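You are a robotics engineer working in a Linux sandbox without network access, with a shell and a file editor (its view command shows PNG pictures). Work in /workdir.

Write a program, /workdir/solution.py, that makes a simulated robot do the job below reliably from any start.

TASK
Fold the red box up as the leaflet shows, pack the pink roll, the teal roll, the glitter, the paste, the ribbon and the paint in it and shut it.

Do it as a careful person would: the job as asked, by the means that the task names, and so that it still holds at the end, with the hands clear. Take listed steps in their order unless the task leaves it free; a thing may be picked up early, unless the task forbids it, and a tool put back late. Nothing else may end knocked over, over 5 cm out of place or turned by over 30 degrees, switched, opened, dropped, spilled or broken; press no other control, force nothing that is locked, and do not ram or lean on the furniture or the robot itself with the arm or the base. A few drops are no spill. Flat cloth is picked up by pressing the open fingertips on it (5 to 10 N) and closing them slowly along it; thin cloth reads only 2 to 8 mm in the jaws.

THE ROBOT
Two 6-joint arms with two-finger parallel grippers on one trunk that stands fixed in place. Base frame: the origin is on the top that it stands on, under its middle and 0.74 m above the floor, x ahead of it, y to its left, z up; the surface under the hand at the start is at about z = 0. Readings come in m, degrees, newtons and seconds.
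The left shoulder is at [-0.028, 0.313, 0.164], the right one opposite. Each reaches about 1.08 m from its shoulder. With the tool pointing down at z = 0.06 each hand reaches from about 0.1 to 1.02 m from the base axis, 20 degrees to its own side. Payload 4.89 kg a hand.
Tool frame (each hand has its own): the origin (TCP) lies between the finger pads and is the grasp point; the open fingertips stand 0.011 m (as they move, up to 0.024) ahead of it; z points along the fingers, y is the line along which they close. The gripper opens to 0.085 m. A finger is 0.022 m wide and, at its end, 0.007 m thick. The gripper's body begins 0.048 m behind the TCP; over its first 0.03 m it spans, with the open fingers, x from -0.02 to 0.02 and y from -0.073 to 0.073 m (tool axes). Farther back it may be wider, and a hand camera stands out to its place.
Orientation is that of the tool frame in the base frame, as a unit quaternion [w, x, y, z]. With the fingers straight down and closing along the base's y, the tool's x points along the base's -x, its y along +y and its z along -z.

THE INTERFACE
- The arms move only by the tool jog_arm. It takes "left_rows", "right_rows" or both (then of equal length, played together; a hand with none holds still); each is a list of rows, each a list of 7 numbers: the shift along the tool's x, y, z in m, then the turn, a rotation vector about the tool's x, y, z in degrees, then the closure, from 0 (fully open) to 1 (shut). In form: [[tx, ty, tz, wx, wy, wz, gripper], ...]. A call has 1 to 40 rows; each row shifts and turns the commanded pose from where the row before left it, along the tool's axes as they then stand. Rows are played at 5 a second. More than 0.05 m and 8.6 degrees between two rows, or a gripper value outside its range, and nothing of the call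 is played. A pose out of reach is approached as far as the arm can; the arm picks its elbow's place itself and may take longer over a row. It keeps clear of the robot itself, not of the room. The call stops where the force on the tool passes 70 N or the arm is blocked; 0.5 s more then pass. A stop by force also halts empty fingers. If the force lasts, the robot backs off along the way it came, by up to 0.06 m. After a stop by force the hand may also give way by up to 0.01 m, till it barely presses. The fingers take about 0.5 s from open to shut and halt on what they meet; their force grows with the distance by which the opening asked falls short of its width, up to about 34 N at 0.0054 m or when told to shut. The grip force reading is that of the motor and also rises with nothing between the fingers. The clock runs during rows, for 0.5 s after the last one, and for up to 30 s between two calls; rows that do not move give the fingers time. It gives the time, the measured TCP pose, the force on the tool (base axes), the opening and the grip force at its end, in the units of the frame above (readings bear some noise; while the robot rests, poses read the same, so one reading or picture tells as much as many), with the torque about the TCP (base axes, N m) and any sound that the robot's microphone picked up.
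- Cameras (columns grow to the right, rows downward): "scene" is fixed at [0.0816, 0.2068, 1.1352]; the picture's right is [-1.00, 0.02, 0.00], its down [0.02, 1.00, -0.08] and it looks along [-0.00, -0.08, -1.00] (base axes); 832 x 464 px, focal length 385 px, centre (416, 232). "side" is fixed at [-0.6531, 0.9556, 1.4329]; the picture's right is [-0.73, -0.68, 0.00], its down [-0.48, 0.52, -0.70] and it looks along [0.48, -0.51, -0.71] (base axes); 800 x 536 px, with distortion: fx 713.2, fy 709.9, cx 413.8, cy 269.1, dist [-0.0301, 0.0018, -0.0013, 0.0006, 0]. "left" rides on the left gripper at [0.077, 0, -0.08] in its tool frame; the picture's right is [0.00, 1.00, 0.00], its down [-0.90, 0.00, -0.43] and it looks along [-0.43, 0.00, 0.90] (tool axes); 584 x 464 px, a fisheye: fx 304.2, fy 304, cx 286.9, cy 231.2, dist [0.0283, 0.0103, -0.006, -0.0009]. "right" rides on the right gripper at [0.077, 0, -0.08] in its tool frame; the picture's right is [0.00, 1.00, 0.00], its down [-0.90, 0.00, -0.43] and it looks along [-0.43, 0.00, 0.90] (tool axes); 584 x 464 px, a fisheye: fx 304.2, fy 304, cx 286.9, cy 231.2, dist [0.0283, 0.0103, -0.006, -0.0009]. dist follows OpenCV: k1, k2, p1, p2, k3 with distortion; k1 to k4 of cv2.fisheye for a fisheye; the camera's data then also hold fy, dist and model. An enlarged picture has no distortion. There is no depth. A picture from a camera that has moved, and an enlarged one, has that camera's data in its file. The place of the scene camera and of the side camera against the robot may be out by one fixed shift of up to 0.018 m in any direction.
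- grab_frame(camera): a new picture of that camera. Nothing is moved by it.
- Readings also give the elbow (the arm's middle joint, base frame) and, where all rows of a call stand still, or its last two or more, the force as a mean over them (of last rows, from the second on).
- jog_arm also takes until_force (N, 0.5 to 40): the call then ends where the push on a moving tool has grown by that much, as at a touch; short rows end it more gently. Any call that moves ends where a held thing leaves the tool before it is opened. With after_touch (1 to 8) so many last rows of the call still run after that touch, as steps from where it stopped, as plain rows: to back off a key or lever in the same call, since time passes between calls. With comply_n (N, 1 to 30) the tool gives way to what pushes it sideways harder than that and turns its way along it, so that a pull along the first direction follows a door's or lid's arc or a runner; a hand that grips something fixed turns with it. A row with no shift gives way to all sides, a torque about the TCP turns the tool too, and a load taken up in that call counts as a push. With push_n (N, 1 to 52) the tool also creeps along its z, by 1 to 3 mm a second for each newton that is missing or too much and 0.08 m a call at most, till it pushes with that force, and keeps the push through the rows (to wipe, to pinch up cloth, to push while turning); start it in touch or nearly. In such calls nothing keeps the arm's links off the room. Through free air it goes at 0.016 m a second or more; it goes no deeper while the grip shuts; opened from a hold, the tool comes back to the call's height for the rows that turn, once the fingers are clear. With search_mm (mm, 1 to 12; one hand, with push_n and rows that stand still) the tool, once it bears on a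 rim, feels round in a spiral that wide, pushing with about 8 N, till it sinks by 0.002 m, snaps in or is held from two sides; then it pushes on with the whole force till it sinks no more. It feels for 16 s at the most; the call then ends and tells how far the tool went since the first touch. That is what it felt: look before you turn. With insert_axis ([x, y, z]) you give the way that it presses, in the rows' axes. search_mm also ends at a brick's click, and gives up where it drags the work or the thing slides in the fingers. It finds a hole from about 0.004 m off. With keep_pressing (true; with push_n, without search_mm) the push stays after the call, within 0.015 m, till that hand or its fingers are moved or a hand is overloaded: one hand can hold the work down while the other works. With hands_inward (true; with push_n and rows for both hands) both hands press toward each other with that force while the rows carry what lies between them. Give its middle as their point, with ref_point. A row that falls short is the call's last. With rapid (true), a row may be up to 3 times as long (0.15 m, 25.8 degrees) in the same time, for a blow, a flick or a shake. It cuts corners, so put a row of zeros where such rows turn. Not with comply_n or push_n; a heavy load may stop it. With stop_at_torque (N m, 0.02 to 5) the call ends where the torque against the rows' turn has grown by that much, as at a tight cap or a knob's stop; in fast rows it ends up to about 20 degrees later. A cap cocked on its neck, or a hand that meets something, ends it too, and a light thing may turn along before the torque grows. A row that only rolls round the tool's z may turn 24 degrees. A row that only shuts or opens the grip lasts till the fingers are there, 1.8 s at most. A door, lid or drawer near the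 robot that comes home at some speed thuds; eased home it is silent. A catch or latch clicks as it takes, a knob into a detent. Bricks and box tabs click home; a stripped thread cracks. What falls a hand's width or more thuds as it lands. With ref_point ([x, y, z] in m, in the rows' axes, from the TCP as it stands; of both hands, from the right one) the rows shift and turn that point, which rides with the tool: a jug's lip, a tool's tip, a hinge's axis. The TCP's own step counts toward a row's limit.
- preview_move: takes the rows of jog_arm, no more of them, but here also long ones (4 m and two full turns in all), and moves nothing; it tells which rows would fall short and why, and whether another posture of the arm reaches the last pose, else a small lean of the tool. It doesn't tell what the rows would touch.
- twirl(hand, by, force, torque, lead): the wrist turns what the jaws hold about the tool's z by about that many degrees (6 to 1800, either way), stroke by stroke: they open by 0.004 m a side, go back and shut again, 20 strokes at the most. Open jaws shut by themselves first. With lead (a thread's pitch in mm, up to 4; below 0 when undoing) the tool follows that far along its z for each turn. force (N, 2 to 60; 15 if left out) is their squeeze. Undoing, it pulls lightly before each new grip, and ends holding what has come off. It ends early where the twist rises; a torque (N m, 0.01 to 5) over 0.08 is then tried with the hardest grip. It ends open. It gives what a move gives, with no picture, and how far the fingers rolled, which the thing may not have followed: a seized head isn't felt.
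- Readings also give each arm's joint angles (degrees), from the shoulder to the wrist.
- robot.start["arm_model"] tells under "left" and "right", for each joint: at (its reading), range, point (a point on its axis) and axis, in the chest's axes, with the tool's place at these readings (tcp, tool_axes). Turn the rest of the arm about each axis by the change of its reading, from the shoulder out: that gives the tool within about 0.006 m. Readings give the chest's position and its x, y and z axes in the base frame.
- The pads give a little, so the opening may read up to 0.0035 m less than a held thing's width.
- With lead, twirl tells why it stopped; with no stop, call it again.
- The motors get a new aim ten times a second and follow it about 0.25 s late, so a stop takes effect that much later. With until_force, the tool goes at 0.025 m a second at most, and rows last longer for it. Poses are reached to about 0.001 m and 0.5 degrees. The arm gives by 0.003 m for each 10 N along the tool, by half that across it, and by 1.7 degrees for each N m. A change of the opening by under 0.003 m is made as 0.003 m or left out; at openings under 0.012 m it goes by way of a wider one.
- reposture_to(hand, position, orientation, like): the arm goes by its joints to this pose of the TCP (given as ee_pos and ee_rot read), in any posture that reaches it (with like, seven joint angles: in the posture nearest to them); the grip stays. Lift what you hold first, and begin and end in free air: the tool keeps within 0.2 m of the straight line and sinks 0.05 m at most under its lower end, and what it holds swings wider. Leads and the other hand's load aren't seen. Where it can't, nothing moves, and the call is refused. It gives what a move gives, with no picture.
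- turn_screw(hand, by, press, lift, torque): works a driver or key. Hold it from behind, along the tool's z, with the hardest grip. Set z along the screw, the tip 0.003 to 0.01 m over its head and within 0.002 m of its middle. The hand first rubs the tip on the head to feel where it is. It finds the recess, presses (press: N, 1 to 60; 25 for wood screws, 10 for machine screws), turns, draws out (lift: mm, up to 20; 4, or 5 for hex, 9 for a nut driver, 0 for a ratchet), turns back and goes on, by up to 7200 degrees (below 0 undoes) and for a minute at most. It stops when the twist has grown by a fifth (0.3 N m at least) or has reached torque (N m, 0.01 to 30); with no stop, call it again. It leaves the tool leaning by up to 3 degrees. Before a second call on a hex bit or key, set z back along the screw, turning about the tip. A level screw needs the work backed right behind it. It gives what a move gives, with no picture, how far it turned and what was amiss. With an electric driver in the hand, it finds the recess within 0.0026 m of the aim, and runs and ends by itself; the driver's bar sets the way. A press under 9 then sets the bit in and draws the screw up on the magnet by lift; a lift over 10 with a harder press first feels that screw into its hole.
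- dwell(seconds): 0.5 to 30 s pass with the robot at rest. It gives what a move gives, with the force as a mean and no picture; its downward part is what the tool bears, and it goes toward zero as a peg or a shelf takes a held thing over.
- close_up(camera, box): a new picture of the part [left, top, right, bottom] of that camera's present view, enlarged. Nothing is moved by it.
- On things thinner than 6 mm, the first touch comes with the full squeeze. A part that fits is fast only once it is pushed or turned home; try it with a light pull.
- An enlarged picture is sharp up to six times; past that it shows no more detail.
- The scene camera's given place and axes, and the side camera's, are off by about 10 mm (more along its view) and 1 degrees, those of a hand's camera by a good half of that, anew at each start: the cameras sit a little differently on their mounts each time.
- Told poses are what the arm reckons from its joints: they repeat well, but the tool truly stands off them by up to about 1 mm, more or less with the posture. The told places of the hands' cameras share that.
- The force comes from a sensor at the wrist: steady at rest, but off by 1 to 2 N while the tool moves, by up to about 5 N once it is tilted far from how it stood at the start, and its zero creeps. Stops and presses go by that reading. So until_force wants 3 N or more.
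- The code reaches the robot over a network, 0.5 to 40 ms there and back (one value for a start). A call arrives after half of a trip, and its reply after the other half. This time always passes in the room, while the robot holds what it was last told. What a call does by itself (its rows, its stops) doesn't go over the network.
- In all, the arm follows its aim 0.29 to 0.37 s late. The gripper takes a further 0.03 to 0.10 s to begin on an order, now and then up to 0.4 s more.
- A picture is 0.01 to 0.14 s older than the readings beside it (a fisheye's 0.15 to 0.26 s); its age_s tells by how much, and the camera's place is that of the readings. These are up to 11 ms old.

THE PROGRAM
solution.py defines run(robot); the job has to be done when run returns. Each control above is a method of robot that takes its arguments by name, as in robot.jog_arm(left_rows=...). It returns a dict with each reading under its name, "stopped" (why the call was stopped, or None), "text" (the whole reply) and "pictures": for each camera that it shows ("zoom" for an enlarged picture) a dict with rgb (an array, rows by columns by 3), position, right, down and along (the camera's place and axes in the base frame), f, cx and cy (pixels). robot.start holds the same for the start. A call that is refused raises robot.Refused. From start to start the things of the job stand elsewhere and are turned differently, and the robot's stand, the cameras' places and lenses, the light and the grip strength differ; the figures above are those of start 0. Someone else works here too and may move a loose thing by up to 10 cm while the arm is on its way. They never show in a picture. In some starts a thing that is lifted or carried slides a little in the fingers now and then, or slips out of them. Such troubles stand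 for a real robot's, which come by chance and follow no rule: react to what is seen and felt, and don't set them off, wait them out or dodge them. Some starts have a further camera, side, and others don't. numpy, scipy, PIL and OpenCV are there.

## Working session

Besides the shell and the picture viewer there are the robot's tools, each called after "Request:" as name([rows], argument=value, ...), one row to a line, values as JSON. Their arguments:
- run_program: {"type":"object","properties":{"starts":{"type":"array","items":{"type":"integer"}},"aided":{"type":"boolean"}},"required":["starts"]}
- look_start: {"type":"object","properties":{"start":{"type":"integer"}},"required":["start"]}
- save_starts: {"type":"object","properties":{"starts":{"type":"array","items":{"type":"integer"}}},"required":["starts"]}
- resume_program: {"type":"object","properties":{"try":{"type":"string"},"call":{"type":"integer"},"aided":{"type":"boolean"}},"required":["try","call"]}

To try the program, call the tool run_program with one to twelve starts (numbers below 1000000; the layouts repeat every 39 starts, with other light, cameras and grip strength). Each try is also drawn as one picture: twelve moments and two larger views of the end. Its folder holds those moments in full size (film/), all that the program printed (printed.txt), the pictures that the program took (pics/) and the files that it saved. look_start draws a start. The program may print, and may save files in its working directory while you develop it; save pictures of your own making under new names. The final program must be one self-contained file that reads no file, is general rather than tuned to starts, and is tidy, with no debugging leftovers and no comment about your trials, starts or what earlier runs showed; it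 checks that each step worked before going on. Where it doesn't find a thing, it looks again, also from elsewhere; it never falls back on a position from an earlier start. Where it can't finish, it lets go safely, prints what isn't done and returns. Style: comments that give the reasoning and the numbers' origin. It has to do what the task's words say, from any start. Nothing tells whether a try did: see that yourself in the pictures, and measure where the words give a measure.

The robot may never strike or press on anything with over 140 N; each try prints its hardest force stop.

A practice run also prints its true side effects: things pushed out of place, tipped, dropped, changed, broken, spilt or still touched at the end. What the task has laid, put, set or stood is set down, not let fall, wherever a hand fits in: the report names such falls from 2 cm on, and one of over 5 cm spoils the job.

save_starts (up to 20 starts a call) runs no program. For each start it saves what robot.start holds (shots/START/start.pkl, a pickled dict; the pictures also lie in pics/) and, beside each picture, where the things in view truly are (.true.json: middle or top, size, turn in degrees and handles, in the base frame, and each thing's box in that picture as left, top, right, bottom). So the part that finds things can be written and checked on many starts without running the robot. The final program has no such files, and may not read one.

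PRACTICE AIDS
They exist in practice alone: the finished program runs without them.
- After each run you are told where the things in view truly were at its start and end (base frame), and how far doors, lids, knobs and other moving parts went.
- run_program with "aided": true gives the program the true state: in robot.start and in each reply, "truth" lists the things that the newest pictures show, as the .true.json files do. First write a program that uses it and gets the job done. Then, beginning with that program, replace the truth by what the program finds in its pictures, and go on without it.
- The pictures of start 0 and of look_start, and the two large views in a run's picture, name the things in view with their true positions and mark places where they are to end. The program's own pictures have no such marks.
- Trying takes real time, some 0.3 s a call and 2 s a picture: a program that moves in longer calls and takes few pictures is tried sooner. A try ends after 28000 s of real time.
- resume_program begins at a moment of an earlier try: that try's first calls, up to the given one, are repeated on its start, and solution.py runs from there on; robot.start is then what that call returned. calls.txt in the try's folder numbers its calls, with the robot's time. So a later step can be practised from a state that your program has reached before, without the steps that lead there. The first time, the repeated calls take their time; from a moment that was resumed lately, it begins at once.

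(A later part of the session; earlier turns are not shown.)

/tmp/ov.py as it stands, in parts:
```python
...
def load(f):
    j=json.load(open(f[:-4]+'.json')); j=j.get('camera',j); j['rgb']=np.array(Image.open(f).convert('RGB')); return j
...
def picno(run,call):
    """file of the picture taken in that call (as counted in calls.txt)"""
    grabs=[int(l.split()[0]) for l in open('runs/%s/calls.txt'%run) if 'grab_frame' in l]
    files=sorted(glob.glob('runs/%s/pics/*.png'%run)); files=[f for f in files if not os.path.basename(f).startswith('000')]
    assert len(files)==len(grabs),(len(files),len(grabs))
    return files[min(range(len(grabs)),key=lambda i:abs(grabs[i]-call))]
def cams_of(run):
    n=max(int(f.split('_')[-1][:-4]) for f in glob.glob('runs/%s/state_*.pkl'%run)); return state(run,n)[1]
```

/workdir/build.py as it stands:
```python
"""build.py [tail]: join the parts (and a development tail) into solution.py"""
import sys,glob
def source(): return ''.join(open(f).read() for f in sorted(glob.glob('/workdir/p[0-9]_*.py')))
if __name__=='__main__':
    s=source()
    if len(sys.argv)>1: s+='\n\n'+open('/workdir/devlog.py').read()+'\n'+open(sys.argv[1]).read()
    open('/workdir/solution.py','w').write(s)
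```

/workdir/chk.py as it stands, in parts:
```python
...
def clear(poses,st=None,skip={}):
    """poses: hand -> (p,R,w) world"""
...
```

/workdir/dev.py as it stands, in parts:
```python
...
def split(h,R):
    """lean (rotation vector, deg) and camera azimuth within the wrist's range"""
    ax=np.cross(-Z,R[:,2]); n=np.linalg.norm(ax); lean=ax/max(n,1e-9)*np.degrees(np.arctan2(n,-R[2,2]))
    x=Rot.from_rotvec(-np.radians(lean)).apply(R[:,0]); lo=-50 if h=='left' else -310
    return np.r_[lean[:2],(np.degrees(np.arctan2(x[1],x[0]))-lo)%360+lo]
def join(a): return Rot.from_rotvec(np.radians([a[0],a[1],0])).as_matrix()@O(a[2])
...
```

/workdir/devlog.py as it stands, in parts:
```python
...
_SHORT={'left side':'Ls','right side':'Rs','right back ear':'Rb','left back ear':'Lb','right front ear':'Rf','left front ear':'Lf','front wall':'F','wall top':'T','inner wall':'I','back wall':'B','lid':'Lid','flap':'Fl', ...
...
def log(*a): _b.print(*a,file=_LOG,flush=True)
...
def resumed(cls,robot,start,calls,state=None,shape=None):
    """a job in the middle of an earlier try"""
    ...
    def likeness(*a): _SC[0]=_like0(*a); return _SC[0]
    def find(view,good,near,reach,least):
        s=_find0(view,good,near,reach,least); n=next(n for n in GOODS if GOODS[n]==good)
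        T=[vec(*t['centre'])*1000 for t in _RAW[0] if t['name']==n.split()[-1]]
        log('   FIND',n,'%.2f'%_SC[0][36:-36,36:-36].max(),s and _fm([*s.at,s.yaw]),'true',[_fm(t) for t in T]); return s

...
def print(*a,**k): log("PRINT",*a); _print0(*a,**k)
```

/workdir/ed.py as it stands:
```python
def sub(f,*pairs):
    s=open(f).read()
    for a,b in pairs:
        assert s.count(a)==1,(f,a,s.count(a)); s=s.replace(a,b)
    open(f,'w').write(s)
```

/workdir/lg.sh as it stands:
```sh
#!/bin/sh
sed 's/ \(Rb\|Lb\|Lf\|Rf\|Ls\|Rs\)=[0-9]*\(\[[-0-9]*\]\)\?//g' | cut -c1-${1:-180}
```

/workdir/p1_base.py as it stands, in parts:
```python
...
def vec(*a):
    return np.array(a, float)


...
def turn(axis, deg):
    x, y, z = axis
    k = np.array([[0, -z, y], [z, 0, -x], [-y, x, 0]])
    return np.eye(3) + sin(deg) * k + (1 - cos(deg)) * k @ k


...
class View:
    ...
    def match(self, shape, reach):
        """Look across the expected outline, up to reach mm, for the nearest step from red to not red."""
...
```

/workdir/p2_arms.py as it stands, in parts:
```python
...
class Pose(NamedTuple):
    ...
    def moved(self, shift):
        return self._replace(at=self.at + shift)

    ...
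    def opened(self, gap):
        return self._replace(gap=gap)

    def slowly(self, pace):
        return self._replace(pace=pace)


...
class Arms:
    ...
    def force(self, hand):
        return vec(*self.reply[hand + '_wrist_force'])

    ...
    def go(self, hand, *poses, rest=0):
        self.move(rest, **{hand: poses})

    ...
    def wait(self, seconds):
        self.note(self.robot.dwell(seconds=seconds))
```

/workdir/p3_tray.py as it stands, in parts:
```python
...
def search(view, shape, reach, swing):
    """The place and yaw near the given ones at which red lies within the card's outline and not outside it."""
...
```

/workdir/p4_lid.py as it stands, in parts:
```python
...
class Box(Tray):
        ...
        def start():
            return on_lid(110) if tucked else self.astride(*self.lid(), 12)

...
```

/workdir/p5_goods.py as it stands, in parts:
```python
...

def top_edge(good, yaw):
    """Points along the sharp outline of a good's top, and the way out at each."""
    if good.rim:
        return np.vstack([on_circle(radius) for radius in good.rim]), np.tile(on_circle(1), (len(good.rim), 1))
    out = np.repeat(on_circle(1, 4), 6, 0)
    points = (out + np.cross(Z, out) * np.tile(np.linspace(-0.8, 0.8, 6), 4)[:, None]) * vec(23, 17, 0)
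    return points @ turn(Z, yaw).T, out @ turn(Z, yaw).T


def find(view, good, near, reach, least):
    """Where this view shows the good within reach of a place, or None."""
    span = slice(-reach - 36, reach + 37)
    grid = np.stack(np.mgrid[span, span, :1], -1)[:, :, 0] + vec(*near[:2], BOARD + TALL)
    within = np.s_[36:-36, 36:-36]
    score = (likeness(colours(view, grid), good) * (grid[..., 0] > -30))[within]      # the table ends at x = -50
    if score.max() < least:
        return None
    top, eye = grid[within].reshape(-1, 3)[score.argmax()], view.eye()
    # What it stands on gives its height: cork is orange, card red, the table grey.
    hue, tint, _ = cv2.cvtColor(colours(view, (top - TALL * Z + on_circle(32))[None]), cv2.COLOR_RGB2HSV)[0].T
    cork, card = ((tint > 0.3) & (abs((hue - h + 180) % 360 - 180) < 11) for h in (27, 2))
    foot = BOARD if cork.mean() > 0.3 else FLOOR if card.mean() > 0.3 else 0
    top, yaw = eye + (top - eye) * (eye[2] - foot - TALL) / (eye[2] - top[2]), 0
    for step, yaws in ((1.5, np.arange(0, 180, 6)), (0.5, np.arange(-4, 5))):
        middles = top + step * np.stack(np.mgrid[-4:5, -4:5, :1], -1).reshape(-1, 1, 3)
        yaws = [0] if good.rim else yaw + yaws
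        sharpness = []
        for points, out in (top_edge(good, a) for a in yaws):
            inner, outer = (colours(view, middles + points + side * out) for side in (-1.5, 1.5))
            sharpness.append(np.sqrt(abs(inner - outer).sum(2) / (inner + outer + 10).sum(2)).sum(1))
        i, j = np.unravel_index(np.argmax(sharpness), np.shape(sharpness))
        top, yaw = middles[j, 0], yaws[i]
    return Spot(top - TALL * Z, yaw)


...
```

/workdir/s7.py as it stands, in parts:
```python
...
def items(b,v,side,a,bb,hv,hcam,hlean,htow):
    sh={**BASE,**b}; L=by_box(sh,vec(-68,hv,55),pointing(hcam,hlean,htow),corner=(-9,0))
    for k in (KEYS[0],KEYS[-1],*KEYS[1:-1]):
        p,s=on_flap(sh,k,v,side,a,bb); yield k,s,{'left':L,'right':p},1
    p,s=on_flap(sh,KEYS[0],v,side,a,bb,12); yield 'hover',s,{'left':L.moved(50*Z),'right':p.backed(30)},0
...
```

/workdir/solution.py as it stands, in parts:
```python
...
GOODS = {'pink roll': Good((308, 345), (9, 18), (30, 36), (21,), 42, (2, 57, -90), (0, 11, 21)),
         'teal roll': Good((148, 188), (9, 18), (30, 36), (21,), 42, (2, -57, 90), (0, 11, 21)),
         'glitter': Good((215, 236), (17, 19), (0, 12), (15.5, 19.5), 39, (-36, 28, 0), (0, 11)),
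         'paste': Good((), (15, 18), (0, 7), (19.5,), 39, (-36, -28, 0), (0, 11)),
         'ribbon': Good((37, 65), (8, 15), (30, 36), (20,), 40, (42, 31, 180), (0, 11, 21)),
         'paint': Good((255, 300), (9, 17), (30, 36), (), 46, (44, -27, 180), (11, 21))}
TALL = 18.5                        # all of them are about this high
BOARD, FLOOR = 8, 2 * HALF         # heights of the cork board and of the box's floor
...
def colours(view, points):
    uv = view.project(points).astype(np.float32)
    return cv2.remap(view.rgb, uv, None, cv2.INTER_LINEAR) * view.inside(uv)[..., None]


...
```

```bash
cd /workdir && cat > /tmp/rg.py <<'E'
import re,sys,glob
rows=[]
for run in sorted(sum([glob.glob('/workdir/runs/%s_start*'%r) for r in sys.argv[1:]],[])):
    L=open(run+'/log.txt').read().split('\n'); out=[]; n=0
    for l in L:
        m=re.match(r'#\d+ \d+s (\w+):(\d+) l\((\S+) (\S+) (\S+)\) F\((\S+) (\S+) (\S+)\) w(\S+) \| r\((\S+) (\S+) (\S+)\) F\((\S+) (\S+) (\S+)\) w\S+(.*)',l)
        if m and m[1] in('roll_front','press') and abs(float(m[10])+67)<8 and float(m[12])<66 and float(m[9])<13:
            out.append('%s z%.1f R%.0f L%.0f,%.0f w%s%s'%(m[1][0],float(m[12]),float(m[15]),float(m[6]),float(m[8]),m[9],' C' if 'heard' in m[16] else '')); u=(m[3],m[10],m[11])
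        elif 'LOOK' in l and 'roll_front' in l and out:
            n+=1; ok=float(re.search(r'\bF=(-?\d+)',l)[1])>80
            rows.append((ok,n,run[-11:],u,' | '.join(out))); out=[]
for r in sorted(rows): print(*r[:3],*r[3],r[4])
E
python3 /tmp/rg.py 051 052 054 | cut -c1-200
```

```text
False 1 051_start22 -68.4 -66.0 -55.2 p z59.3 R26 L-2,11 w9.2 | p z59.1 R34 L-2,11 w9.2 | r z59.0 R34 L0,0 w9.2 | r z58.8 R42 L0,0 w9.2
False 1 051_start26 -69.0 -66.0 -55.8 p z60.0 R31 L-1,9 w9.2 | r z60.0 R30 L1,1 w9.2 | r z59.6 R41 L1,1 w9.2
False 1 051_start27 -69.1 -66.0 -55.6 p z59.9 R28 L-1,5 w9.2 | r z59.9 R28 L0,0 w9.2 | r z59.7 R36 L1,0 w9.2
False 1 052_start29 -68.3 -65.8 -54.9 p z60.1 R31 L-2,10 w9.1 | r z60.0 R31 L0,-1 w9.1 | r z59.8 R39 L0,-0 w9.1
False 1 052_start33 -69.5 -65.3 -55.6 p z58.8 R23 L-0,5 w9.1 | p z58.5 R31 L0,5 w9.1 | r z58.5 R30 L1,-1 w9.1 | r z58.3 R41 L2,-1 w9.1
False 1 052_start34 -68.5 -66.4 -55.4 p z60.7 R29 L-1,8 w9.3 | r z60.6 R29 L0,0 w9.3 | r z60.4 R40 L0,0 w9.3
False 1 052_start36 -68.5 -65.5 -55.4 p z60.1 R29 L-1,8 w9.1 | r z60.0 R29 L0,-0 w9.1 | r z59.9 R40 L1,-0 w9.1
False 1 054_start46 -67.1 -66.1 -56.3 p z60.6 R32 L-2,11 w9.4 | r z60.5 R31 L-0,0 w9.4 | r z60.3 R39 L0,0 w9.4
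False 1 054_start52 -69.1 -66.2 -55.4 p z60.3 R29 L-2,8 w9.2 | r z60.3 R29 L0,0 w9.2 | r z60.1 R40 L0,0 w9.2
False 1 054_start53 -66.5 -66.5 -56.2 p z60.1 R22 L-1,11 w9.2 | p z59.9 R30 L-2,11 w9.2 | r z59.9 R30 L1,-0 w9.2 | r z59.7 R40 L0,-0 w9.2
True 1 051_start20 -68.3 -64.8 -55.5 p z60.1 R26 L-1,6 w9.2 | p z60.0 R31 L-1,6 w9.2 | r z58.8 R28 L0,0 w9.6 | r z57.9 R36 L1,-0 w9.6 C
True 1 051_start21 -68.1 -65.2 -54.9 p z61.0 R28 L-1,8 w9.1 | r z59.4 R25 L-0,1 w9.6 | r z59.0 R34 L0,0 w9.6
True 1 051_start23 -67.5 -66.5 -56.9 p z60.0 R32 L-1,5 w9.2 | r z58.3 R27 L1,-2 w9.6 | r z58.0 R37 L1,-2 w9.6 C
True 1 051_start24 -66.9 -65.2 -54.0 p z59.8 R27 L-1,11 w9.4 | p z59.4 R34 L-1,10 w9.4 | r z59.4 R34 L1,0 w9.4 | r z57.9 R39 L0,-0 w9.7 C
True 1 051_start25 -68.3 -66.1 -55.4 p z60.1 R30 L-0,7 w9.1 | r z59.0 R25 L1,-1 w9.1 | r z57.9 R32 L1,-1 w9.5
True 1 052_start28 -67.3 -66.3 -55.7 p z59.8 R29 L0,13 w9.3 | r z59.1 R27 L2,-1 w9.3 | r z57.9 R36 L2,-1 w9.6 C
True 1 052_start30 -67.2 -66.5 -54.3 p z58.8 R29 L-1,10 w9.2 | r z58.7 R29 L1,0 w9.2 | r z58.4 R37 L0,0 w9.2
True 1 052_start31 -67.9 -62.3 -55.2 p z59.7 R30 L-0,8 w9.2 | r z57.2 R21 L-2,0 w9.6 | r z56.3 R29 L-1,0 w9.6 C
True 1 052_start32 -67.4 -64.7 -54.3 p z60.0 R22 L-1,9 w9.2 | p z59.8 R31 L-0,6 w9.2 | r z58.4 R29 L1,-1 w9.7 | r z58.2 R36 L1,-1 w9.7 C
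True 1 052_start37 -67.0 -64.5 -54.9 p z60.1 R26 L-1,10 w9.2 | p z59.5 R31 L-1,7 w9.2 | r z58.5 R29 L-0,0 w9.5 | r z58.4 R38 L0,0 w9.5 C
True 1 052_start38 -69.2 -65.6 -55.2 p z59.9 R25 L-1,8 w9.2 | p z59.7 R33 L-0,7 w9.2 | r z58.1 R29 L1,0 w9.6 C
True 1 052_start44 -68.4 -67.1 -55.5 p z60.0 R27 L-0,7 w9.3 | r z59.3 R24 L1,-1 w9.3 | r z58.0 R32 L0,-1 w9.6 C
True 1 052_start45 -67.2 -65.2 -55.0 p z60.0 R30 L-2,11 w9.2 | r z59.1 R28 L-0,0 w9.2 | r z58.0 R36 L-0,0 w9.5 C
True 1 054_start47 -67.8 -65.5 -54.3 p z59.6 R25 L-1,9 w9.1 | p z58.8 R31 L-1,6 w9.1 | r z58.8 R30 L0,-1 w9.1 | r z58.5 R40 L0,-0 w9.6
True 1 054_start48 -68.9 -66.1 -55.2 p z59.3 R25 L-1,5 w9.2 | p z59.1 R32 L-2,5 w9.2 | r z57.4 R28 L0,-0 w9.6 C
True 1 054_start49 -68.5 -64.9 -55.6 p z59.9 R29 L-0,7 w9.2 | r z59.5 R26 L1,1 w9.2 | r z58.1 R35 L2,1 w9.5 C
True 1 054_start50 -69.1 -64.2 -54.9 p z60.1 R29 L-0,7 w9.2 | r z57.5 R22 L-1,-0 w9.5 | r z56.6 R31 L-1,-1 w9.5 C
True 1 054_start51 -67.5 -65.7 -55.8 p z60.2 R31 L-1,8 w9.1 | r z58.3 R26 L-1,1 w9.1 | r z58.1 R37 L-0,0 w9.5
True 1 054_start54 -68.6 -65.3 -55.5 p z59.8 R28 L-1,8 w9.2 | r z59.3 R26 L0,0 w9.2 | r z57.8 R34 L1,-2 w9.6 C
True 1 054_start55 -67.1 -66.2 -55.7 p z59.8 R23 L-2,13 w9.1 | p z59.6 R33 L-1,10 w9.1 | r z58.4 R30 L1,0 w9.6 | r z57.8 R41 L1,0 w9.6 C
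True 1 054_start56 -67.1 -65.8 -54.0 p z60.1 R28 L-0,8 w9.1 | r z59.5 R26 L0,-1 w9.1 | r z58.1 R33 L0,-1 w9.1
True 1 054_start57 -69.2 -64.4 -54.8 p z60.6 R30 L-0,5 w9.2 | r z59.9 R28 L1,0 w9.2 | r z57.0 R30 L-2,1 w9.7 C
True 2 051_start22 -68.3 -64.6 -56.1 p z59.4 R26 L-2,10 w9.2 | p z59.3 R35 L-1,8 w9.2 | r z57.5 R30 L2,0 w9.7 C
True 2 051_start26 -68.7 -64.9 -55.7 p z59.1 R26 L-1,5 w9.2 | p z58.5 R31 L-1,3 w9.5 | r z58.3 R30 L-0,3 w9.5 | r z58.0 R39 L0,3 w9.5 C
True 2 051_start27 -68.9 -64.7 -55.6 p z59.9 R30 L-1,10 w9.2 | r z59.4 R27 L1,0 w9.2 | r z57.9 R32 L2,0 w9.7 C
True 2 052_start29 -69.1 -64.1 -55.0 p z60.1 R32 L-1,8 w9.1 | r z58.9 R29 L1,1 w9.1 | r z56.5 R31 L-1,-0 w9.5 C
True 2 052_start33 -69.6 -64.4 -55.4 p z58.7 R23 L-2,10 w9.1 | p z58.4 R31 L-0,8 w9.1 | r z57.5 R28 L2,0 w9.1 | r z56.1 R34 L1,-0 w9.5 C
True 2 052_start34 -68.4 -64.7 -55.4 p z60.4 R29 L-1,8 w9.3 | r z59.8 R27 L1,0 w9.3 | r z58.4 R34 L1,0 w9.6 C
True 2 052_start36 -69.3 -65.5 -55.1 p z60.2 R29 L-0,8 w9.1 | r z58.9 R26 L2,-0 w9.1 | r z58.3 R35 L2,0 w9.7 C
True 2 054_start46 -69.7 -65.7 -55.4 p z60.2 R33 L-1,8 w9.4 | r z59.5 R30 L0,-0 w9.4 | r z58.5 R38 L-0,0 w9.7 C
True 2 054_start52 -69.8 -64.2 -55.7 p z60.8 R32 L-1,7 w9.2 | r z57.8 R23 L-2,1 w9.7 | r z57.3 R31 L-2,1 w9.7 C
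True 2 054_start53 -57.5 -68.9 -56.4 p z51.0 R21 L-3,15 w9.2 | p z50.9 R31 L-0,15 w9.2 | r z50.7 R31 L1,0 w9.2 | r z50.6 R40 L1,-0 w9.2 C
```

```bash
cd /workdir
for r in 054_start52 054_start46 054_start53 052_start34 052_start36; do echo == $r; grep -n "roll_front:88[4-9]\|roll_front:8[89][0-9]\|roll_front:88" runs/$r/log.txt | head -4 | cut -c1-150; done; grep -n "^11[5-9] \|^12[0-1] " runs/054_start52/calls.txt; cat t4.py; sed -n '136,150p' runs/054_start46/log.txt | ./lg.sh 200
```

```text
== 054_start52
97:#113 239s roll_front:885 l(-69.1 11.7 25.4) F(-0.8 -0.4 0.5) w9.2 | r(-67.3 -56.1 80.1) F(-0.3 1.7 0.6) w0.0  
99:#115 243s roll_front:887 l(-69.1 11.9 23.2) F(0.2 0.3 0.5) w9.2 | r(-66.4 -55.4 60.3) F(-4.3 -3.6 29.4) w0.0  
100:#116 244s roll_front:889 l(-69.1 12.0 23.2) F(0.2 0.7 0.4) w9.2 | r(-66.2 -55.4 60.1) F(-3.1 -4.7 39.8) w0.0  
101:#117 246s roll_front:890 l(-69.2 11.7 69.8) F(-0.4 -0.3 -0.5) w25.1 | r(-65.8 -55.2 59.5) F(-2.0 -4.0 37.8) w0.0  
== 054_start46
112:#128 266s roll_front:885 l(-67.4 12.4 26.2) F(-0.0 0.2 -0.3) w9.4 | r(-66.9 -56.9 80.2) F(0.7 0.1 0.6) w0.0  
114:#130 270s roll_front:887 l(-67.1 12.4 25.9) F(-0.2 1.6 0.5) w9.4 | r(-66.1 -56.5 60.5) F(0.2 -4.3 31.3) w0.0  
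115:#131 271s roll_front:889 l(-67.1 12.5 25.8) F(0.1 1.2 0.1) w9.4 | r(-66.1 -56.3 60.3) F(-0.7 -5.5 39.1) w0.0  
116:#132 273s roll_front:890 l(-67.7 12.7 70.8) F(0.3 0.1 -0.4) w25.2 | r(-66.3 -56.0 59.5) F(-0.5 -5.2 37.3) w0.0  
== 054_start53
98:#114 241s roll_front:885 l(-66.7 11.8 25.0) F(0.6 -0.2 0.0) w9.2 | r(-67.2 -57.2 82.8) F(-0.3 0.3 1.0) w0.0  
101:#117 246s roll_front:887 l(-66.5 12.1 24.8) F(1.1 -0.7 -0.5) w9.2 | r(-66.7 -56.2 59.9) F(-1.1 -4.2 30.2) w0.0  
102:#118 247s roll_front:889 l(-66.5 12.1 24.8) F(0.5 1.7 -0.1) w9.2 | r(-66.5 -56.2 59.7) F(-2.4 -6.2 40.0) w0.0  
103:#119 249s roll_front:890 l(-67.2 12.0 69.8) F(-0.3 0.4 -0.3) w24.9 | r(-66.5 -56.2 58.5) F(-2.0 -5.6 38.4) w0.0  
== 052_start34
115:#131 263s roll_front:880 l(-68.8 12.3 24.5) F(-0.4 0.1 0.6) w9.3 | r(-66.9 -56.0 80.1) F(0.5 0.5 -0.4) w0.0  
117:#133 266s roll_front:882 l(-68.5 11.9 22.9) F(0.4 1.0 0.1) w9.3 | r(-66.4 -55.5 60.6) F(-3.2 -4.9 29.1) w0.0  
118:#134 268s roll_front:884 l(-68.5 12.0 22.9) F(0.4 1.3 0.0) w9.3 | r(-66.4 -55.4 60.4) F(-4.7 -6.6 40.0) w0.0  
119:#135 269s roll_front:885 l(-69.6 12.5 69.0) F(-0.3 0.5 -0.3) w25.3 | r(-65.9 -55.3 59.6) F(-2.7 -5.5 37.6) w0.0  
== 052_start36
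95:#111 229s roll_front:880 l(-68.8 12.1 25.3) F(0.5 0.1 -0.5) w9.1 | r(-66.8 -56.6 80.2) F(-0.4 -0.1 0.4) w0.0  
97:#113 233s roll_front:882 l(-68.5 12.1 24.2) F(0.4 0.5 -0.1) w9.1 | r(-65.6 -55.5 60.0) F(-2.3 -4.5 28.9) w0.0  
98:#114 234s roll_front:884 l(-68.5 12.2 24.1) F(0.7 0.9 -0.1) w9.1 | r(-65.5 -55.4 59.9) F(-1.4 -6.5 40.3) w0.0  
99:#115 236s roll_front:885 l(-68.9 12.4 69.7) F(1.6 0.1 0.1) w25.3 | r(-65.8 -55.4 59.2) F(-0.7 -3.7 37.5) w0.0  
115:115 240.9 s jog_arm
116:116 242.7 s jog_arm
117:117 244.2 s jog_arm
118:118 245.9 s jog_arm
119:119 247.9 s jog_arm
120:120 247.9 s grab_frame
121:121 247.9 s grab_frame
_run0=run
def run(robot):
    if robot.start['time']<1: return _run0(robot)
    j=resumed(Job,robot,44,245,'052_start44/state_238.pkl'); j.locked=j.calibrated=True
    j.survey(LID_ANGLES); j.ensure(lambda:j.closed,j.shut,LID_ANGLES); print('closed',j.closed)
  #156 LOOK roll_front:862 ok 259 0.01 276.2 49.7 -8.8 [277 50 -9] F=53 T=78[37] I=32[70]
#157 325s press:697 l(-149.8 12.7 74.7) F(0.1 0.4 0.1) w0.0 | r(33.8 24.6 7.1) F(-8.5 -3.1 28.3) w0.0  
#158 331s roll_front:867 l(-37.5 12.8 56.1) F(-0.1 0.2 0.4) w0.0 | r(34.4 24.9 7.3) F(-7.2 -2.0 28.1) w0.0  
PRINT trying again: the inner wall is not under the finger
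#159 334s draw_back:645 l(-37.7 13.1 118.8) F(0.2 0.2 -0.4) w0.0 | r(51.6 23.7 116.6) F(-0.7 2.1 -1.8) w0.0  
#160 340s survey:612 l(-0.5 -28.4 233.0) F(-0.3 0.5 0.0) w85.0 | r(219.4 -279.9 214.1) F(-0.2 0.5 0.1) w0.0  
  #161 LOOK survey:615 ok 199 0.00 278.1 49.0 -8.6 [280 50 -9] F=48[52] T=66[37] I=60[70]
#162 348s roll_front:862 l(-148.6 13.5 179.6) F(0.1 0.0 0.1) w0.0 | r(34.3 24.2 109.8) F(-0.9 1.3 -1.2) w0.0  
  #164 LOOK roll_front:862 ok 300 0.00 278.4 49.7 -8.7 [280 50 -9] F=53 T=66[37] I=57[70]
#165 352s press:697 l(-149.1 13.2 74.6) F(-0.3 0.1 -0.1) w0.0 | r(34.3 24.1 7.4) F(-6.3 -4.3 28.7) w0.0  
#166 358s roll_front:867 l(-35.3 13.2 60.1) F(1.8 2.2 8.4) w0.0 | r(34.7 24.4 7.4) F(-5.7 -3.4 27.9) w0.0  
#167 361s roll_front:873 l(-56.5 13.0 64.7) F(0.3 0.3 -0.2) w0.0 | r(34.7 24.5 7.4) F(-5.7 -3.4 27.9) w0.0  
#168 369s roll_front:874 l(-55.0 12.8 44.4) F(1.3 10.6 45.5) w32.8 | r(35.2 24.5 7.2) F(-5.0 -3.0 27.9) w0.0  
PRINT trying again: an arm was stopped: it fell short
#169 373s draw_back:645 l(-59.4 13.1 102.3) F(-0.0 0.1 -0.4) w47.2 | r(51.1 23.9 107.9) F(-1.3 1.8 -1.6) w0.0  
```

```bash
cd /workdir && for r in 054_start46 054_start53 052_start34 052_start36 052_start29; do echo == $r; ls runs/$r | grep state | sed 's/state_//;s/.pkl//' | sort -n | tr '\n' ' ' | cut -c1-130; echo; done; grep -n " 27[0-3]\.[0-9] s" runs/054_start46/calls.txt;  grep -n " 24[5-9]\.[0-9] s" runs/054_start53/calls.txt; grep -n " 26[6-9]\.[0-9] s" runs/052_start34/calls.txt; grep -n " 23[3-6]\.[0-9] s" runs/052_start36/calls.txt; ls runs/054_start52 | grep state | sed 's/state_//;s/.pkl//' | sort -n | tr '\n' ' '
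```

```text
== 054_start46
2 5 8 14 17 23 26 41 44 58 61 68 71 79 82 92 95 105 108 117 123 135 138 143 146 153 156 161 164 171 174 182 185 191 194 207 210 22

== 054_start53
2 5 8 14 17 30 33 47 50 57 60 67 70 79 82 91 94 103 109 122 125 135 138 154 157 172 177 184 187 194 206 216 220 230 234 244 248 25

== 052_start34
2 5 8 13 16 29 32 45 48 55 58 65 68 77 80 89 92 100 110 120 126 138 141 154 157 172 177 184 187 194 207 218 229 242 256 267 273 28

== 052_start36
2 5 8 13 16 28 31 45 48 55 58 65 68 77 80 89 92 100 106 118 121 134 137 152 157 164 167 174 187 198 212 230 241 252 258 267 

== 052_start29
2 5 8 13 16 29 32 45 48 55 58 65 68 77 80 89 92 102 108 120 123 136 139 154 159 166 169 176 189 200 211 222 233 244 250 259 

131:131 271.3 s jog_arm
132:132 273.0 s jog_arm
117:117 245.9 s jog_arm
118:118 247.4 s jog_arm
119:119 249.2 s jog_arm
134:134 266.2 s jog_arm
135:135 267.6 s jog_arm
136:136 269.2 s jog_arm
115:115 234.2 s jog_arm
116:116 235.8 s jog_arm
2 5 8 14 17 30 33 47 50 57 60 67 70 79 82 91 94 102 108 120 123 131 134 147 150 165 170 177 180 187 200 211 222 233 247 258 264 274 
```

```bash
cd /workdir && cat > t5.py <<'E'
CASES={244.2:('054_start52',117,108),271.3:('054_start46',131,123),247.4:('054_start53',118,109),267.6:('052_start34',135,126),234.2:('052_start36',115,106)}
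def setup(robot):
    t=min(CASES,key=lambda k:abs(k-robot.start['time'])); run_,call,st=CASES[t]
    j=resumed(Job,robot,int(run_[-2:]),call,'%s/state_%d.pkl'%(run_,st)); a=j.arms
    a.aim['left']=a.aim['left'].opened(6.5)
    f=a.force('right'); a.aim['right']=a.aim['right'].opened(0).moved(-f/vec(5,5,3.3))
    log('CASE',run_); return j,a
def T(j,cams=('left','right')):
    for c in cams:
        r=j.robot.grab_frame(camera=c); _CALLS[0]+=1
        for t in r.get('truth') or []: _TRUTH[t['name'].replace('red box ','')]=t
    b=_TRUTH.get('red box')
    log('     TRUE',b and b['centre'],' '.join('%s=%.1f'%(k,_TRUTH[n]['now']) for n,k in _SHORT.items() if n in _TRUTH and abs(_TRUTH[n]['now'])>1)); _TRUTH.clear()
def run(robot):
    j,a=setup(robot); T(j,('left','right','scene'))
    L,R=a.aim['left'],a.aim['right']
    a.go('left',L.opened(0),rest=3); T(j)
    a.go('left',L.opened(6.5),rest=2); T(j)
    if 'click' in a.heard: return
    a.go('right',R.moved(10*Z).slowly(4),rest=2); T(j)
    a.go('right',R.slowly(4),rest=2); T(j)
E
python3 build.py t5.py
```

```text
(no output)
```

Request:
resume_program(try="054_start52", call=117, aided=true)

```text
start 52: the program ran to its end; ended at 251 s after 15 calls; force stops 0; side effects: kit box front is still touched; kit box roll is still touched; kit box inner is still touched; picture: runs/055_start52/film.png
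truly, at the start (base frame, m): red box middle [0.173, 0.078, 0.002], turned -106.0 degrees; roll middle [0.056, -0.154, 0.017], turned -82.0 degrees; red box inside top [0.175, 0.077, 0.003], turned -106.0 degrees; roll middle [0.067, -0.229, 0.017], turned -82.0 degrees; glitter middle [0.127, -0.144, 0.018], turned -82.0 degrees; paste middle [0.138, -0.219, 0.018], turned -82.0 degrees; ribbon middle [0.199, -0.134, 0.017], turned -82.0 degrees; paint middle [0.209, -0.209, 0.017], turned -82.0 degrees; red box lid middle [0.355, 0.026, 0.002], turned to 0.0 degrees (shut 90.0, open 0.0); red box lid flap middle [0.44, 0.003, 0.002], turned to 0.0 degrees (shut 90.0, open 0.0); red box right lid wing middle [0.331, -0.072, 0.002], turned to 0.0 degrees (shut 90.0, open 0.0); red box left lid wing middle [0.386, 0.123, 0.002], turned to 0.0 degrees (shut 90.0, open 0.0); red box back wall middle [0.267, 0.051, 0.002], turned to -0.0 degrees (shut 90.0, open 0.0); crimper leaflet middle [0.634, -0.15, 0.633], turned -90.0 degrees; red box right back ear middle [0.236, -0.056, 0.002], turned to 0.0 degrees (shut 90.0, open 0.0); red box left back ear middle [0.297, 0.159, 0.002], turned to 0.0 degrees (shut 90.0, open 0.0)
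truly, at the end (base frame, m): red box middle [0.277, 0.05, 0.002], turned -97.0 degrees; roll middle [0.056, -0.154, 0.017], turned -82.0 degrees; red box inside top [0.279, 0.05, 0.003], turned -97.0 degrees; roll middle [0.067, -0.229, 0.017], turned -82.0 degrees; glitter middle [0.127, -0.144, 0.018], turned -82.0 degrees; paste middle [0.138, -0.219, 0.018], turned -82.0 degrees; ribbon middle [0.199, -0.134, 0.017], turned -82.0 degrees; paint middle [0.209, -0.209, 0.017], turned -82.0 degrees; red box wall top middle [0.21, 0.059, 0.054], turned to 64.5 degrees (shut 90.0, open 0.0); red box inner wall middle [0.212, 0.059, 0.03], turned to 115.3 degrees (shut 90.0, open 0.0); red box front wall middle [0.206, 0.06, 0.027], turned to 90.4 degrees (shut 90.0, open 0.0); red box left front ear middle [0.217, 0.117, 0.028], turned to 89.9 degrees (shut 90.0, open 0.0); red box right front ear middle [0.202, 0.002, 0.028], turned to 89.9 degrees (shut 90.0, open 0.0); red box right side middle [0.266, -0.036, 0.027], turned to 88.1 degrees (shut 90.0, open 0.0); red box left side middle [0.288, 0.137, 0.027], turned to 88.1 degrees (shut 90.0, open 0.0); red box right back ear middle [0.337, -0.017, 0.028], turned to 89.0 degrees (shut 90.0, open 0.0)
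truly, parts that move: red box lid turns from 90 (shut) to 0 (open) degrees: 0 at the start, -0.1 to 0 on the way, -0.1 at the end; red box lid flap turns from 90 (shut) to 0 (open) degrees: 0 at the start, 0 to 0.2 on the way, 0.2 at the end; red box right lid wing turns from 90 (shut) to 0 (open) degrees: 0 at the start, 0 to 0.2 on the way, 0.1 at the end; red box left lid wing turns from 90 (shut) to 0 (open) degrees: 0 at the start, 0 to 0.1 on the way, 0.1 at the end; red box back wall turns from 90 (shut) to 0 (open) degrees: -0 at the start, -0 to 0.2 on the way, 0.2 at the end; red box right back ear turns from 90 (shut) to 0 (open) degrees: 0 at the start, -12.1 to 156.3 on the way, 89 at the end; red box left back ear turns from 90 (shut) to 0 (open) degrees: 0 at the start, -3.8 to 155 on the way, 88.1 at the end; red box right side turns from 90 (shut) to 0 (open) degrees: -0 at the start, -0 to 140.4 on the way, 88.1 at the end
```

```bash
cd /workdir && cut -c1-200 runs/055_start52/log.txt; ls runs/055_start52/pics
```

```text
CASE 054_start52
     TRUE [0.277, 0.05, 0.002] Ls=88.0 Rs=88.0 Rb=89.0 Rf=90.0 Lf=90.0 F=90.4 T=61.5 I=118.1
#121 246s run:1429 l(-69.0 12.2 23.2) F(0.2 1.4 0.4) w9.2 | r(-66.2 -55.1 60.2) F(-3.3 -4.2 39.3) w0.0  
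     TRUE [0.277, 0.05, 0.002] Ls=88.0 Rs=88.0 Rb=89.0 Rf=89.9 Lf=89.9 F=90.4 T=62.5 I=117.2
#124 247s run:1430 l(-68.9 12.2 23.1) F(0.3 1.5 0.1) w9.2 | r(-66.1 -55.1 60.1) F(-2.8 -4.3 39.3) w0.0  
     TRUE [0.277, 0.05, 0.002] Ls=88.1 Rs=88.1 Rb=89.0 Rf=89.9 Lf=89.9 F=90.4 T=63.5 I=116.2
#127 249s run:1432 l(-69.0 12.2 23.2) F(-0.5 2.4 0.4) w9.2 | r(-66.3 -55.1 60.4) F(-0.3 -0.7 14.3) w0.0  
     TRUE [0.277, 0.05, 0.002] Ls=88.1 Rs=88.1 Rb=89.0 Rf=89.8 Lf=89.8 F=90.3 T=63.8 I=116.0
#130 251s run:1433 l(-68.9 12.2 23.1) F(0.7 1.5 0.0) w9.2 | r(-66.0 -55.1 60.0) F(-3.7 -1.3 39.1) w0.0  
     TRUE [0.277, 0.05, 0.002] Ls=88.1 Rs=88.1 Rb=89.0 Rf=89.9 Lf=89.9 F=90.4 T=64.5 I=115.3
147_left.json
147_left.png
148_right.json
148_right.png
149_scene.json
149_scene.png
151_left.json
151_left.png
152_right.json
152_right.png
154_left.json
154_left.png
155_right.json
155_right.png
157_left.json
157_left.png
158_right.json
158_right.png
160_left.json
160_left.png
161_right.json
161_right.png
```

```bash
cd /workdir && python3 - <<'E'
s=open('t5.py').read(); s=s[:s.index('def run')]
s+='''def run(robot):
    j,a=setup(robot)
    L,R=a.aim['left'],a.aim['right']
    log(a.reply['left_grasp_force'])
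    for g in (9.6,):
        a.go('left',L.opened(g),rest=2); log(g,a.reply['left_grasp_force']); T(j)
    if 'click' in a.heard: return
    a.wait(1); T(j)
'''
open('t5.py','w').write(s)
E
python3 build.py t5.py
```

```text
(no output)
```

Request:
resume_program(try="054_start52", call=117, aided=true)

```text
start 52: the program ran to its end; ended at 246 s after 3 calls; force stops 0; side effects: kit box front is still touched; kit box roll is still touched; kit box inner is still touched; picture: runs/056_start52/film.png
truly, at the start (base frame, m): red box middle [0.173, 0.078, 0.002], turned -106.0 degrees; roll middle [0.056, -0.154, 0.017], turned -82.0 degrees; red box inside top [0.175, 0.077, 0.003], turned -106.0 degrees; roll middle [0.067, -0.229, 0.017], turned -82.0 degrees; glitter middle [0.127, -0.144, 0.018], turned -82.0 degrees; paste middle [0.138, -0.219, 0.018], turned -82.0 degrees; ribbon middle [0.199, -0.134, 0.017], turned -82.0 degrees; paint middle [0.209, -0.209, 0.017], turned -82.0 degrees; red box lid middle [0.355, 0.026, 0.002], turned to 0.0 degrees (shut 90.0, open 0.0); red box lid flap middle [0.44, 0.003, 0.002], turned to 0.0 degrees (shut 90.0, open 0.0); red box right lid wing middle [0.331, -0.072, 0.002], turned to 0.0 degrees (shut 90.0, open 0.0); red box left lid wing middle [0.386, 0.123, 0.002], turned to 0.0 degrees (shut 90.0, open 0.0); red box back wall middle [0.267, 0.051, 0.002], turned to -0.0 degrees (shut 90.0, open 0.0); crimper leaflet middle [0.634, -0.15, 0.633], turned -90.0 degrees; red box right back ear middle [0.236, -0.056, 0.002], turned to 0.0 degrees (shut 90.0, open 0.0); red box left back ear middle [0.297, 0.159, 0.002], turned to 0.0 degrees (shut 90.0, open 0.0)
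truly, at the end (base frame, m): red box middle [0.277, 0.051, 0.002], turned -97.0 degrees; roll middle [0.056, -0.154, 0.017], turned -82.0 degrees; red box inside top [0.279, 0.05, 0.003], turned -97.0 degrees; roll middle [0.067, -0.229, 0.017], turned -82.0 degrees; glitter middle [0.127, -0.144, 0.018], turned -82.0 degrees; paste middle [0.138, -0.219, 0.018], turned -82.0 degrees; ribbon middle [0.199, -0.134, 0.017], turned -82.0 degrees; red box wall top middle [0.21, 0.059, 0.053], turned to 87.5 degrees (shut 90.0, open 0.0); red box inner wall middle [0.213, 0.059, 0.028], turned to 93.0 degrees (shut 90.0, open 0.0); red box front wall middle [0.206, 0.06, 0.027], turned to 90.5 degrees (shut 90.0, open 0.0); red box left front ear middle [0.217, 0.117, 0.027], turned to 90.0 degrees (shut 90.0, open 0.0); red box right side middle [0.266, -0.036, 0.027], turned to 89.1 degrees (shut 90.0, open 0.0); red box left side middle [0.288, 0.137, 0.027], turned to 89.1 degrees (shut 90.0, open 0.0); red box right back ear middle [0.337, -0.016, 0.028], turned to 89.0 degrees (shut 90.0, open 0.0); red box left back ear middle [0.353, 0.099, 0.028], turned to 88.0 degrees (shut 90.0, open 0.0); red box back wall middle [0.373, 0.038, 0.002], turned to -0.1 degrees (shut 90.0, open 0.0)
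truly, parts that move: red box lid turns from 90 (shut) to 0 (open) degrees: 0 at the start, 0 to 0 on the way, 0 at the end; red box lid flap turns from 90 (shut) to 0 (open) degrees: 0 at the start, 0 to 0 on the way, 0 at the end; red box right lid wing turns from 90 (shut) to 0 (open) degrees: 0 at the start, 0 to 0 on the way, 0 at the end; red box left lid wing turns from 90 (shut) to 0 (open) degrees: 0 at the start, 0 to 0 on the way, 0 at the end; red box back wall turns from 90 (shut) to 0 (open) degrees: -0 at the start, -0.1 to -0 on the way, -0.1 at the end; red box right back ear turns from 90 (shut) to 0 (open) degrees: 0 at the start, 0 to 89 on the way, 89 at the end; red box left back ear turns from 90 (shut) to 0 (open) degrees: 0 at the start, 0 to 88.1 on the way, 88 at the end; red box wall top turns from 90 (shut) to 0 (open) degrees: 61.4 at the start, 61.4 to 87.5 on the way, 87.5 at the end
```

```bash
cd /workdir && cut -c1-200 runs/056_start52/log.txt
```

```text
CASE 054_start52
24.9
#118 246s run:1431 l(-68.9 12.1 23.3) F(-0.1 -0.3 0.4) w9.7 | r(-65.3 -55.4 57.8) F(-1.0 -0.1 33.1) w0.0 heard: click, click 
9.6 1.6
     TRUE [0.277, 0.051, 0.002] Ls=89.1 Rs=89.1 Rb=89.0 Lb=88.0 Rf=90.0 Lf=90.0 F=90.5 T=87.5 I=93.0
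```

```bash
cd /workdir && grep -n " 2[78][0-9]\.[0-9] s" runs/054_start53/calls.txt; cat runs/054_start53/printed.txt | cut -c1-200 | head -5; grep -n " 3[67][0-9]\.[0-9] s" runs/054_start46/calls.txt; grep -h "fell short\|short" runs/05[124]*/log.txt | cut -c1-250 | head
```

```text
129:129 272.6 s jog_arm
130:130 279.2 s jog_arm
131:131 282.0 s jog_arm
132:132 284.8 s jog_arm
133:133 288.0 s jog_arm
trying again: the front wall is not in the fingers
trying again: an arm was stopped: it fell short
trying again: an arm was stopped: stopped in row 13 (left hand): the force on the tool changed by as much as was asked; the commanded pose now lies on the row's line, as far along as the tool got
trying again: the box has moved or the pink roll is lost
trying again: the box has moved or the pink roll is lost
167:167 361.1 s jog_arm
168:168 368.6 s jog_arm
169:169 373.3 s jog_arm
170:170 379.1 s jog_arm
171:171 379.1 s grab_frame
PRINT trying again: an arm was stopped: it fell short
PRINT trying again: an arm was stopped: it fell short
```

```bash
cd /workdir && cat > /tmp/p55.py <<'E'
exec(open('/tmp/ov.py').read())
run='054_start55'; cams=cams_of(run)
f=picno(run,235); print(f); v=View(load(f),cams['left'])
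g=GOODS['paint']; near=vec(194,-236,8)
span=slice(-96,97); grid=np.stack(np.mgrid[span,span,:1],-1)[:,:,0]+vec(*near[:2],BOARD+TALL)
rgb=colours(v,grid); sc=likeness(rgb,g); print(np.unravel_index(sc.argmax(),sc.shape),sc.max())
print(find(v,g,near,120,0.6))
a=cv2.resize(np.clip(rgb,0,255).astype(np.uint8),None,fx=2.4,fy=2.4); b=cv2.resize(np.uint8(np.clip(sc,0,1)*255),None,fx=2.4,fy=2.4)
im=np.zeros((464,584+2*a.shape[1],3),np.uint8); im[:,:584]=v.lens['rgb']; im[:a.shape[0],584:584+a.shape[1]]=a[:464]; im[:a.shape[0],584+a.shape[1]:]=b[:464,:,None]
Image.fromarray(im).save('/tmp/o.png')
E
python3 /tmp/p55.py; grep -n "FIND paint" runs/054_start55/log.txt
```

```text
runs/054_start55/pics/275_left.png
(np.int64(92), np.int64(97)) 0.93491703
Spot(at=array([ 187.5, -228.5,    8. ]), yaw=np.int64(168))
153:   FIND paint 0.91 (192.5 -235.0 8.0 77.0) true ['(194.0 -236.0 17.0)']
161:   FIND paint 0.17 None true ['(194.0 -236.0 17.0)']
169:   FIND paint 0.29 None true ['(194.0 -236.0 17.0)']
184:   FIND paint 0.36 None true ['(194.0 -236.0 17.0)']
199:   FIND paint 0.34 None true ['(194.0 -236.0 17.0)']
214:   FIND paint 0.94 (191.5 -235.0 8.0 76.0) true ['(194.0 -236.0 17.0)']
229:   FIND paint 0.88 None true ['(194.0 -236.0 17.0)']
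243:   FIND paint 0.91 (182.5 -233.0 8.0 76.0) true ['(194.0 -236.0 17.0)']
250:   FIND paint 0.87 (314.9 24.9 3.0 80.0) true ['(316.0 25.0 12.0)']
258:   FIND paint 0.88 (315.7 24.2 3.0 79.0) true ['(316.0 25.0 12.0)']
265:   FIND paint 0.93 (314.3 23.5 3.0 80.0) true ['(316.0 25.0 12.0)']
```

View /tmp/o.png

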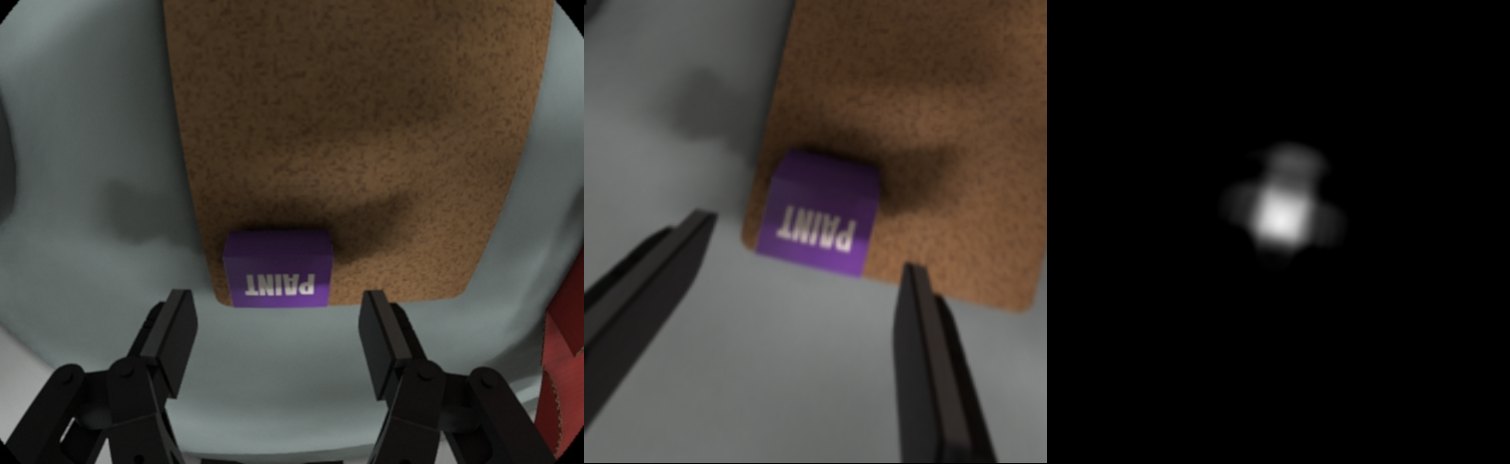

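```bash
cd /workdir && cat /tmp/f2.py; cat /tmp/fs.py; cat ed.py
```

```text
exec(open('/tmp/ov.py').read())
import collections
from multiprocessing import Pool
def one(run):
    out=[]; cams=cams_of(run); call=0; v=None
    for l in open('runs/%s/log.txt'%run):
        m=re.match(r'#(\d+) \d+s (\w+):(\d+) l\(\S+ \S+ (\S+)\)',l)
        if m: where=m[2] if m[2]!='pack' else 'low' if float(m[4])<60 else 'second'; call=int(m[1]); v=None
        m=re.match(r' +FIND (.+?) (\S+) (None|\(.*?\)) true (.*)',l)
        if m and m[1] in sys.argv[1].split(','):
            T=[np.array(t.split(),float) for t in re.findall(r'\((.*?)\)',m[4])]
            if not T: continue
            if v is None: v=View(load(picno(run,call+1)),cams['left'])
            like=likeness; sc=[0]
            def lk(*a): sc[0]=like(*a); return sc[0]
            globals()['likeness']=lk
            s=find(v,GOODS[m[1]],T[0]+[10,-10,0],150,0.6); globals()['likeness']=like
            out.append(((m[1],where),(min(np.hypot(*(t-s.at)[:2]) for t in T) if s else np.nan,run,call,round(float(sc[0][36:-36,36:-36].max()),2))))
    return out
R=collections.defaultdict(list)
for o in Pool(4).map(one,[os.path.basename(d) for a in sys.argv[2:] for d in sorted(glob.glob('runs/%s_*'%a))]):
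    for k,r in o: R[k].append(r)
for k in sorted(R):
    e=np.array([r[0] for r in R[k]]); print(k,len(e),'miss',np.isnan(e).sum(),'med %.1f'%np.nanmedian(e),[(round(float(r[0]),1),*r[1:]) for r in R[k] if r[0]>3.5][:4], 'scores',np.percentile([r[3] for r in R[k]],[0,25,50]))
import re,glob,sys,numpy as np,collections
R=collections.defaultdict(list)
for f in sum((glob.glob('/workdir/runs/%s_*/log.txt'%a) for a in sys.argv[1:]),[]):
    where=''; call=0
    for l in open(f):
        m=re.match(r'#(\d+) \d+s (\w+):(\d+) l\(\S+ \S+ (\S+)\)',l)
        if m: where=m[2] if m[2]!='pack' else 'low' if float(m[4])<60 else 'second'; call=int(m[1])
        m=re.match(r' +FIND (.+?) (\S+) (None|\(.*?\)) true (.*)',l)
        if m:
            T=[np.array(t.split(),float) for t in re.findall(r'\((.*?)\)',m[4])]
            if m[3]=='None': R[m[1],where].append((np.nan,f[14:26],call,float(m[2]))); continue
            p=np.array(m[3][1:-1].split(),float)
            R[m[1],where].append((min([np.hypot(*(t-p[:3])[:2]) for t in T] or [99]),f[14:26],call,float(m[2])))
for k in sorted(R):
    e=np.array([r[0] for r in R[k]]); print(k,len(e),'miss',np.isnan(e).sum(),'med %.1f'%np.nanmedian(e),[(round(float(r[0]),1),*r[1:]) for r in R[k] if r[0]>3.5][:4])
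def sub(f,*pairs):
    s=open(f).read()
    for a,b in pairs:
        assert s.count(a)==1,(f,a,s.count(a)); s=s.replace(a,b)
    open(f,'w').write(s)
```

```bash
cd /workdir && mkdir -p bak54 && cp p?_*.py bak54/ && echo BEFORE && python3 /tmp/f2.py paint 051 052 054 2>&1 | cut -c1-330 && python3 - <<'E'
from ed import sub
sub('p5_goods.py',
('''def top_edge(good, yaw):
    """Points along the sharp outline of a good's top, and the way out at each."""''','''def top_edge(good, yaw, eye):
    """Points along the sharp outline of a good's top, and the way out at each; the eye is counted from its middle."""'''),
('''    return points @ turn(Z, yaw).T, out @ turn(Z, yaw).T
''','''    points, out = points @ turn(Z, yaw).T, out @ turn(Z, yaw).T
    # The paint is of one colour, so where a side is in view, the sharp edge is that side's foot.
    return points - TALL * Z * (((eye - points) * out).sum(1, keepdims=True) > 0), out
'''),
('''    for step, yaws in ((1.5, np.arange(0, 180, 6)), (0.5, np.arange(-4, 5))):''','''    for step, yaws in ((1.5 if good.rim else 2.2, np.arange(0, 180, 6)), (0.5, np.arange(-4, 5))):'''),
('top_edge(good, a) for','top_edge(good, a, eye - top) for'))
E
echo AFTER; python3 /tmp/f2.py paint 051 052 054 2>&1 | cut -c1-330; python3 /tmp/fs.py 054 | cut -c1-250
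```

```text
BEFORE
('paint', 'inspect') 30 miss 0 med 0.7 [(12.5, '051_start25', 218, 0.91), (26.0, '054_start50', 231, 0.82)] scores [0.82   0.8825 0.89  ]
('paint', 'low') 156 miss 47 med 1.6 [(11.2, '052_start28', 187, 0.89), (7.2, '052_start29', 205, 0.84), (4.0, '052_start30', 175, 0.96), (11.9, '052_start30', 186, 0.86)] scores [0.     0.5275 0.875 ]
('paint', 'second') 19 miss 3 med 1.0 [] scores [0.    0.905 0.93 ]
('paint', 'seek') 33 miss 0 med 1.4 [(3.8, '052_start45', 205, 0.93)] scores [0.9  0.92 0.93]
AFTER
('paint', 'inspect') 30 miss 0 med 0.9 [(12.5, '051_start25', 218, 0.91), (37.8, '054_start50', 231, 0.82), (5.5, '054_start52', 260, 0.88)] scores [0.82   0.8825 0.89  ]
('paint', 'low') 156 miss 47 med 2.7 [(18.8, '052_start28', 187, 0.89), (9.4, '052_start29', 205, 0.84), (9.7, '052_start30', 186, 0.86), (9.1, '052_start30', 197, 0.95)] scores [0.     0.5275 0.875 ]
('paint', 'second') 19 miss 3 med 1.5 [(6.8, '052_start28', 200, 0.93), (7.8, '052_start31', 208, 0.95), (7.8, '052_start37', 209, 0.94), (6.3, '052_start45', 243, 0.94)] scores [0.    0.905 0.93 ]
('paint', 'seek') 33 miss 0 med 1.2 [(8.5, '052_start33', 182, 0.92), (8.8, '054_start57', 164, 0.91)] scores [0.9  0.92 0.93]
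('glitter', 'inspect') 44 miss 0 med 0.8 []
('glitter', 'low') 43 miss 30 med 0.7 []
('glitter', 'seek') 12 miss 0 med 1.6 []
('paint', 'inspect') 11 miss 0 med 0.6 []
('paint', 'low') 80 miss 50 med 1.1 [(11.9, '054_start55/', 234, 0.91), (4.5, '054_start57/', 200, 0.95)]
('paint', 'seek') 13 miss 0 med 1.1 []
('paste', 'inspect') 33 miss 0 med 0.8 []
('paste', 'low') 54 miss 18 med 1.1 []
('paste', 'seek') 12 miss 0 med 1.4 []
('pink roll', 'inspect') 66 miss 0 med 0.9 []
('pink roll', 'low') 20 miss 0 med 0.5 []
('pink roll', 'seek') 19 miss 0 med 0.7 []
('ribbon', 'inspect') 22 miss 0 med 0.7 []
('ribbon', 'low') 66 miss 43 med 1.0 []
('ribbon', 'seek') 12 miss 0 med 1.0 []
('teal roll', 'inspect') 55 miss 0 med 1.0 []
('teal roll', 'low') 32 miss 9 med 0.7 []
('teal roll', 'seek') 12 miss 0 med 1.3 []
```

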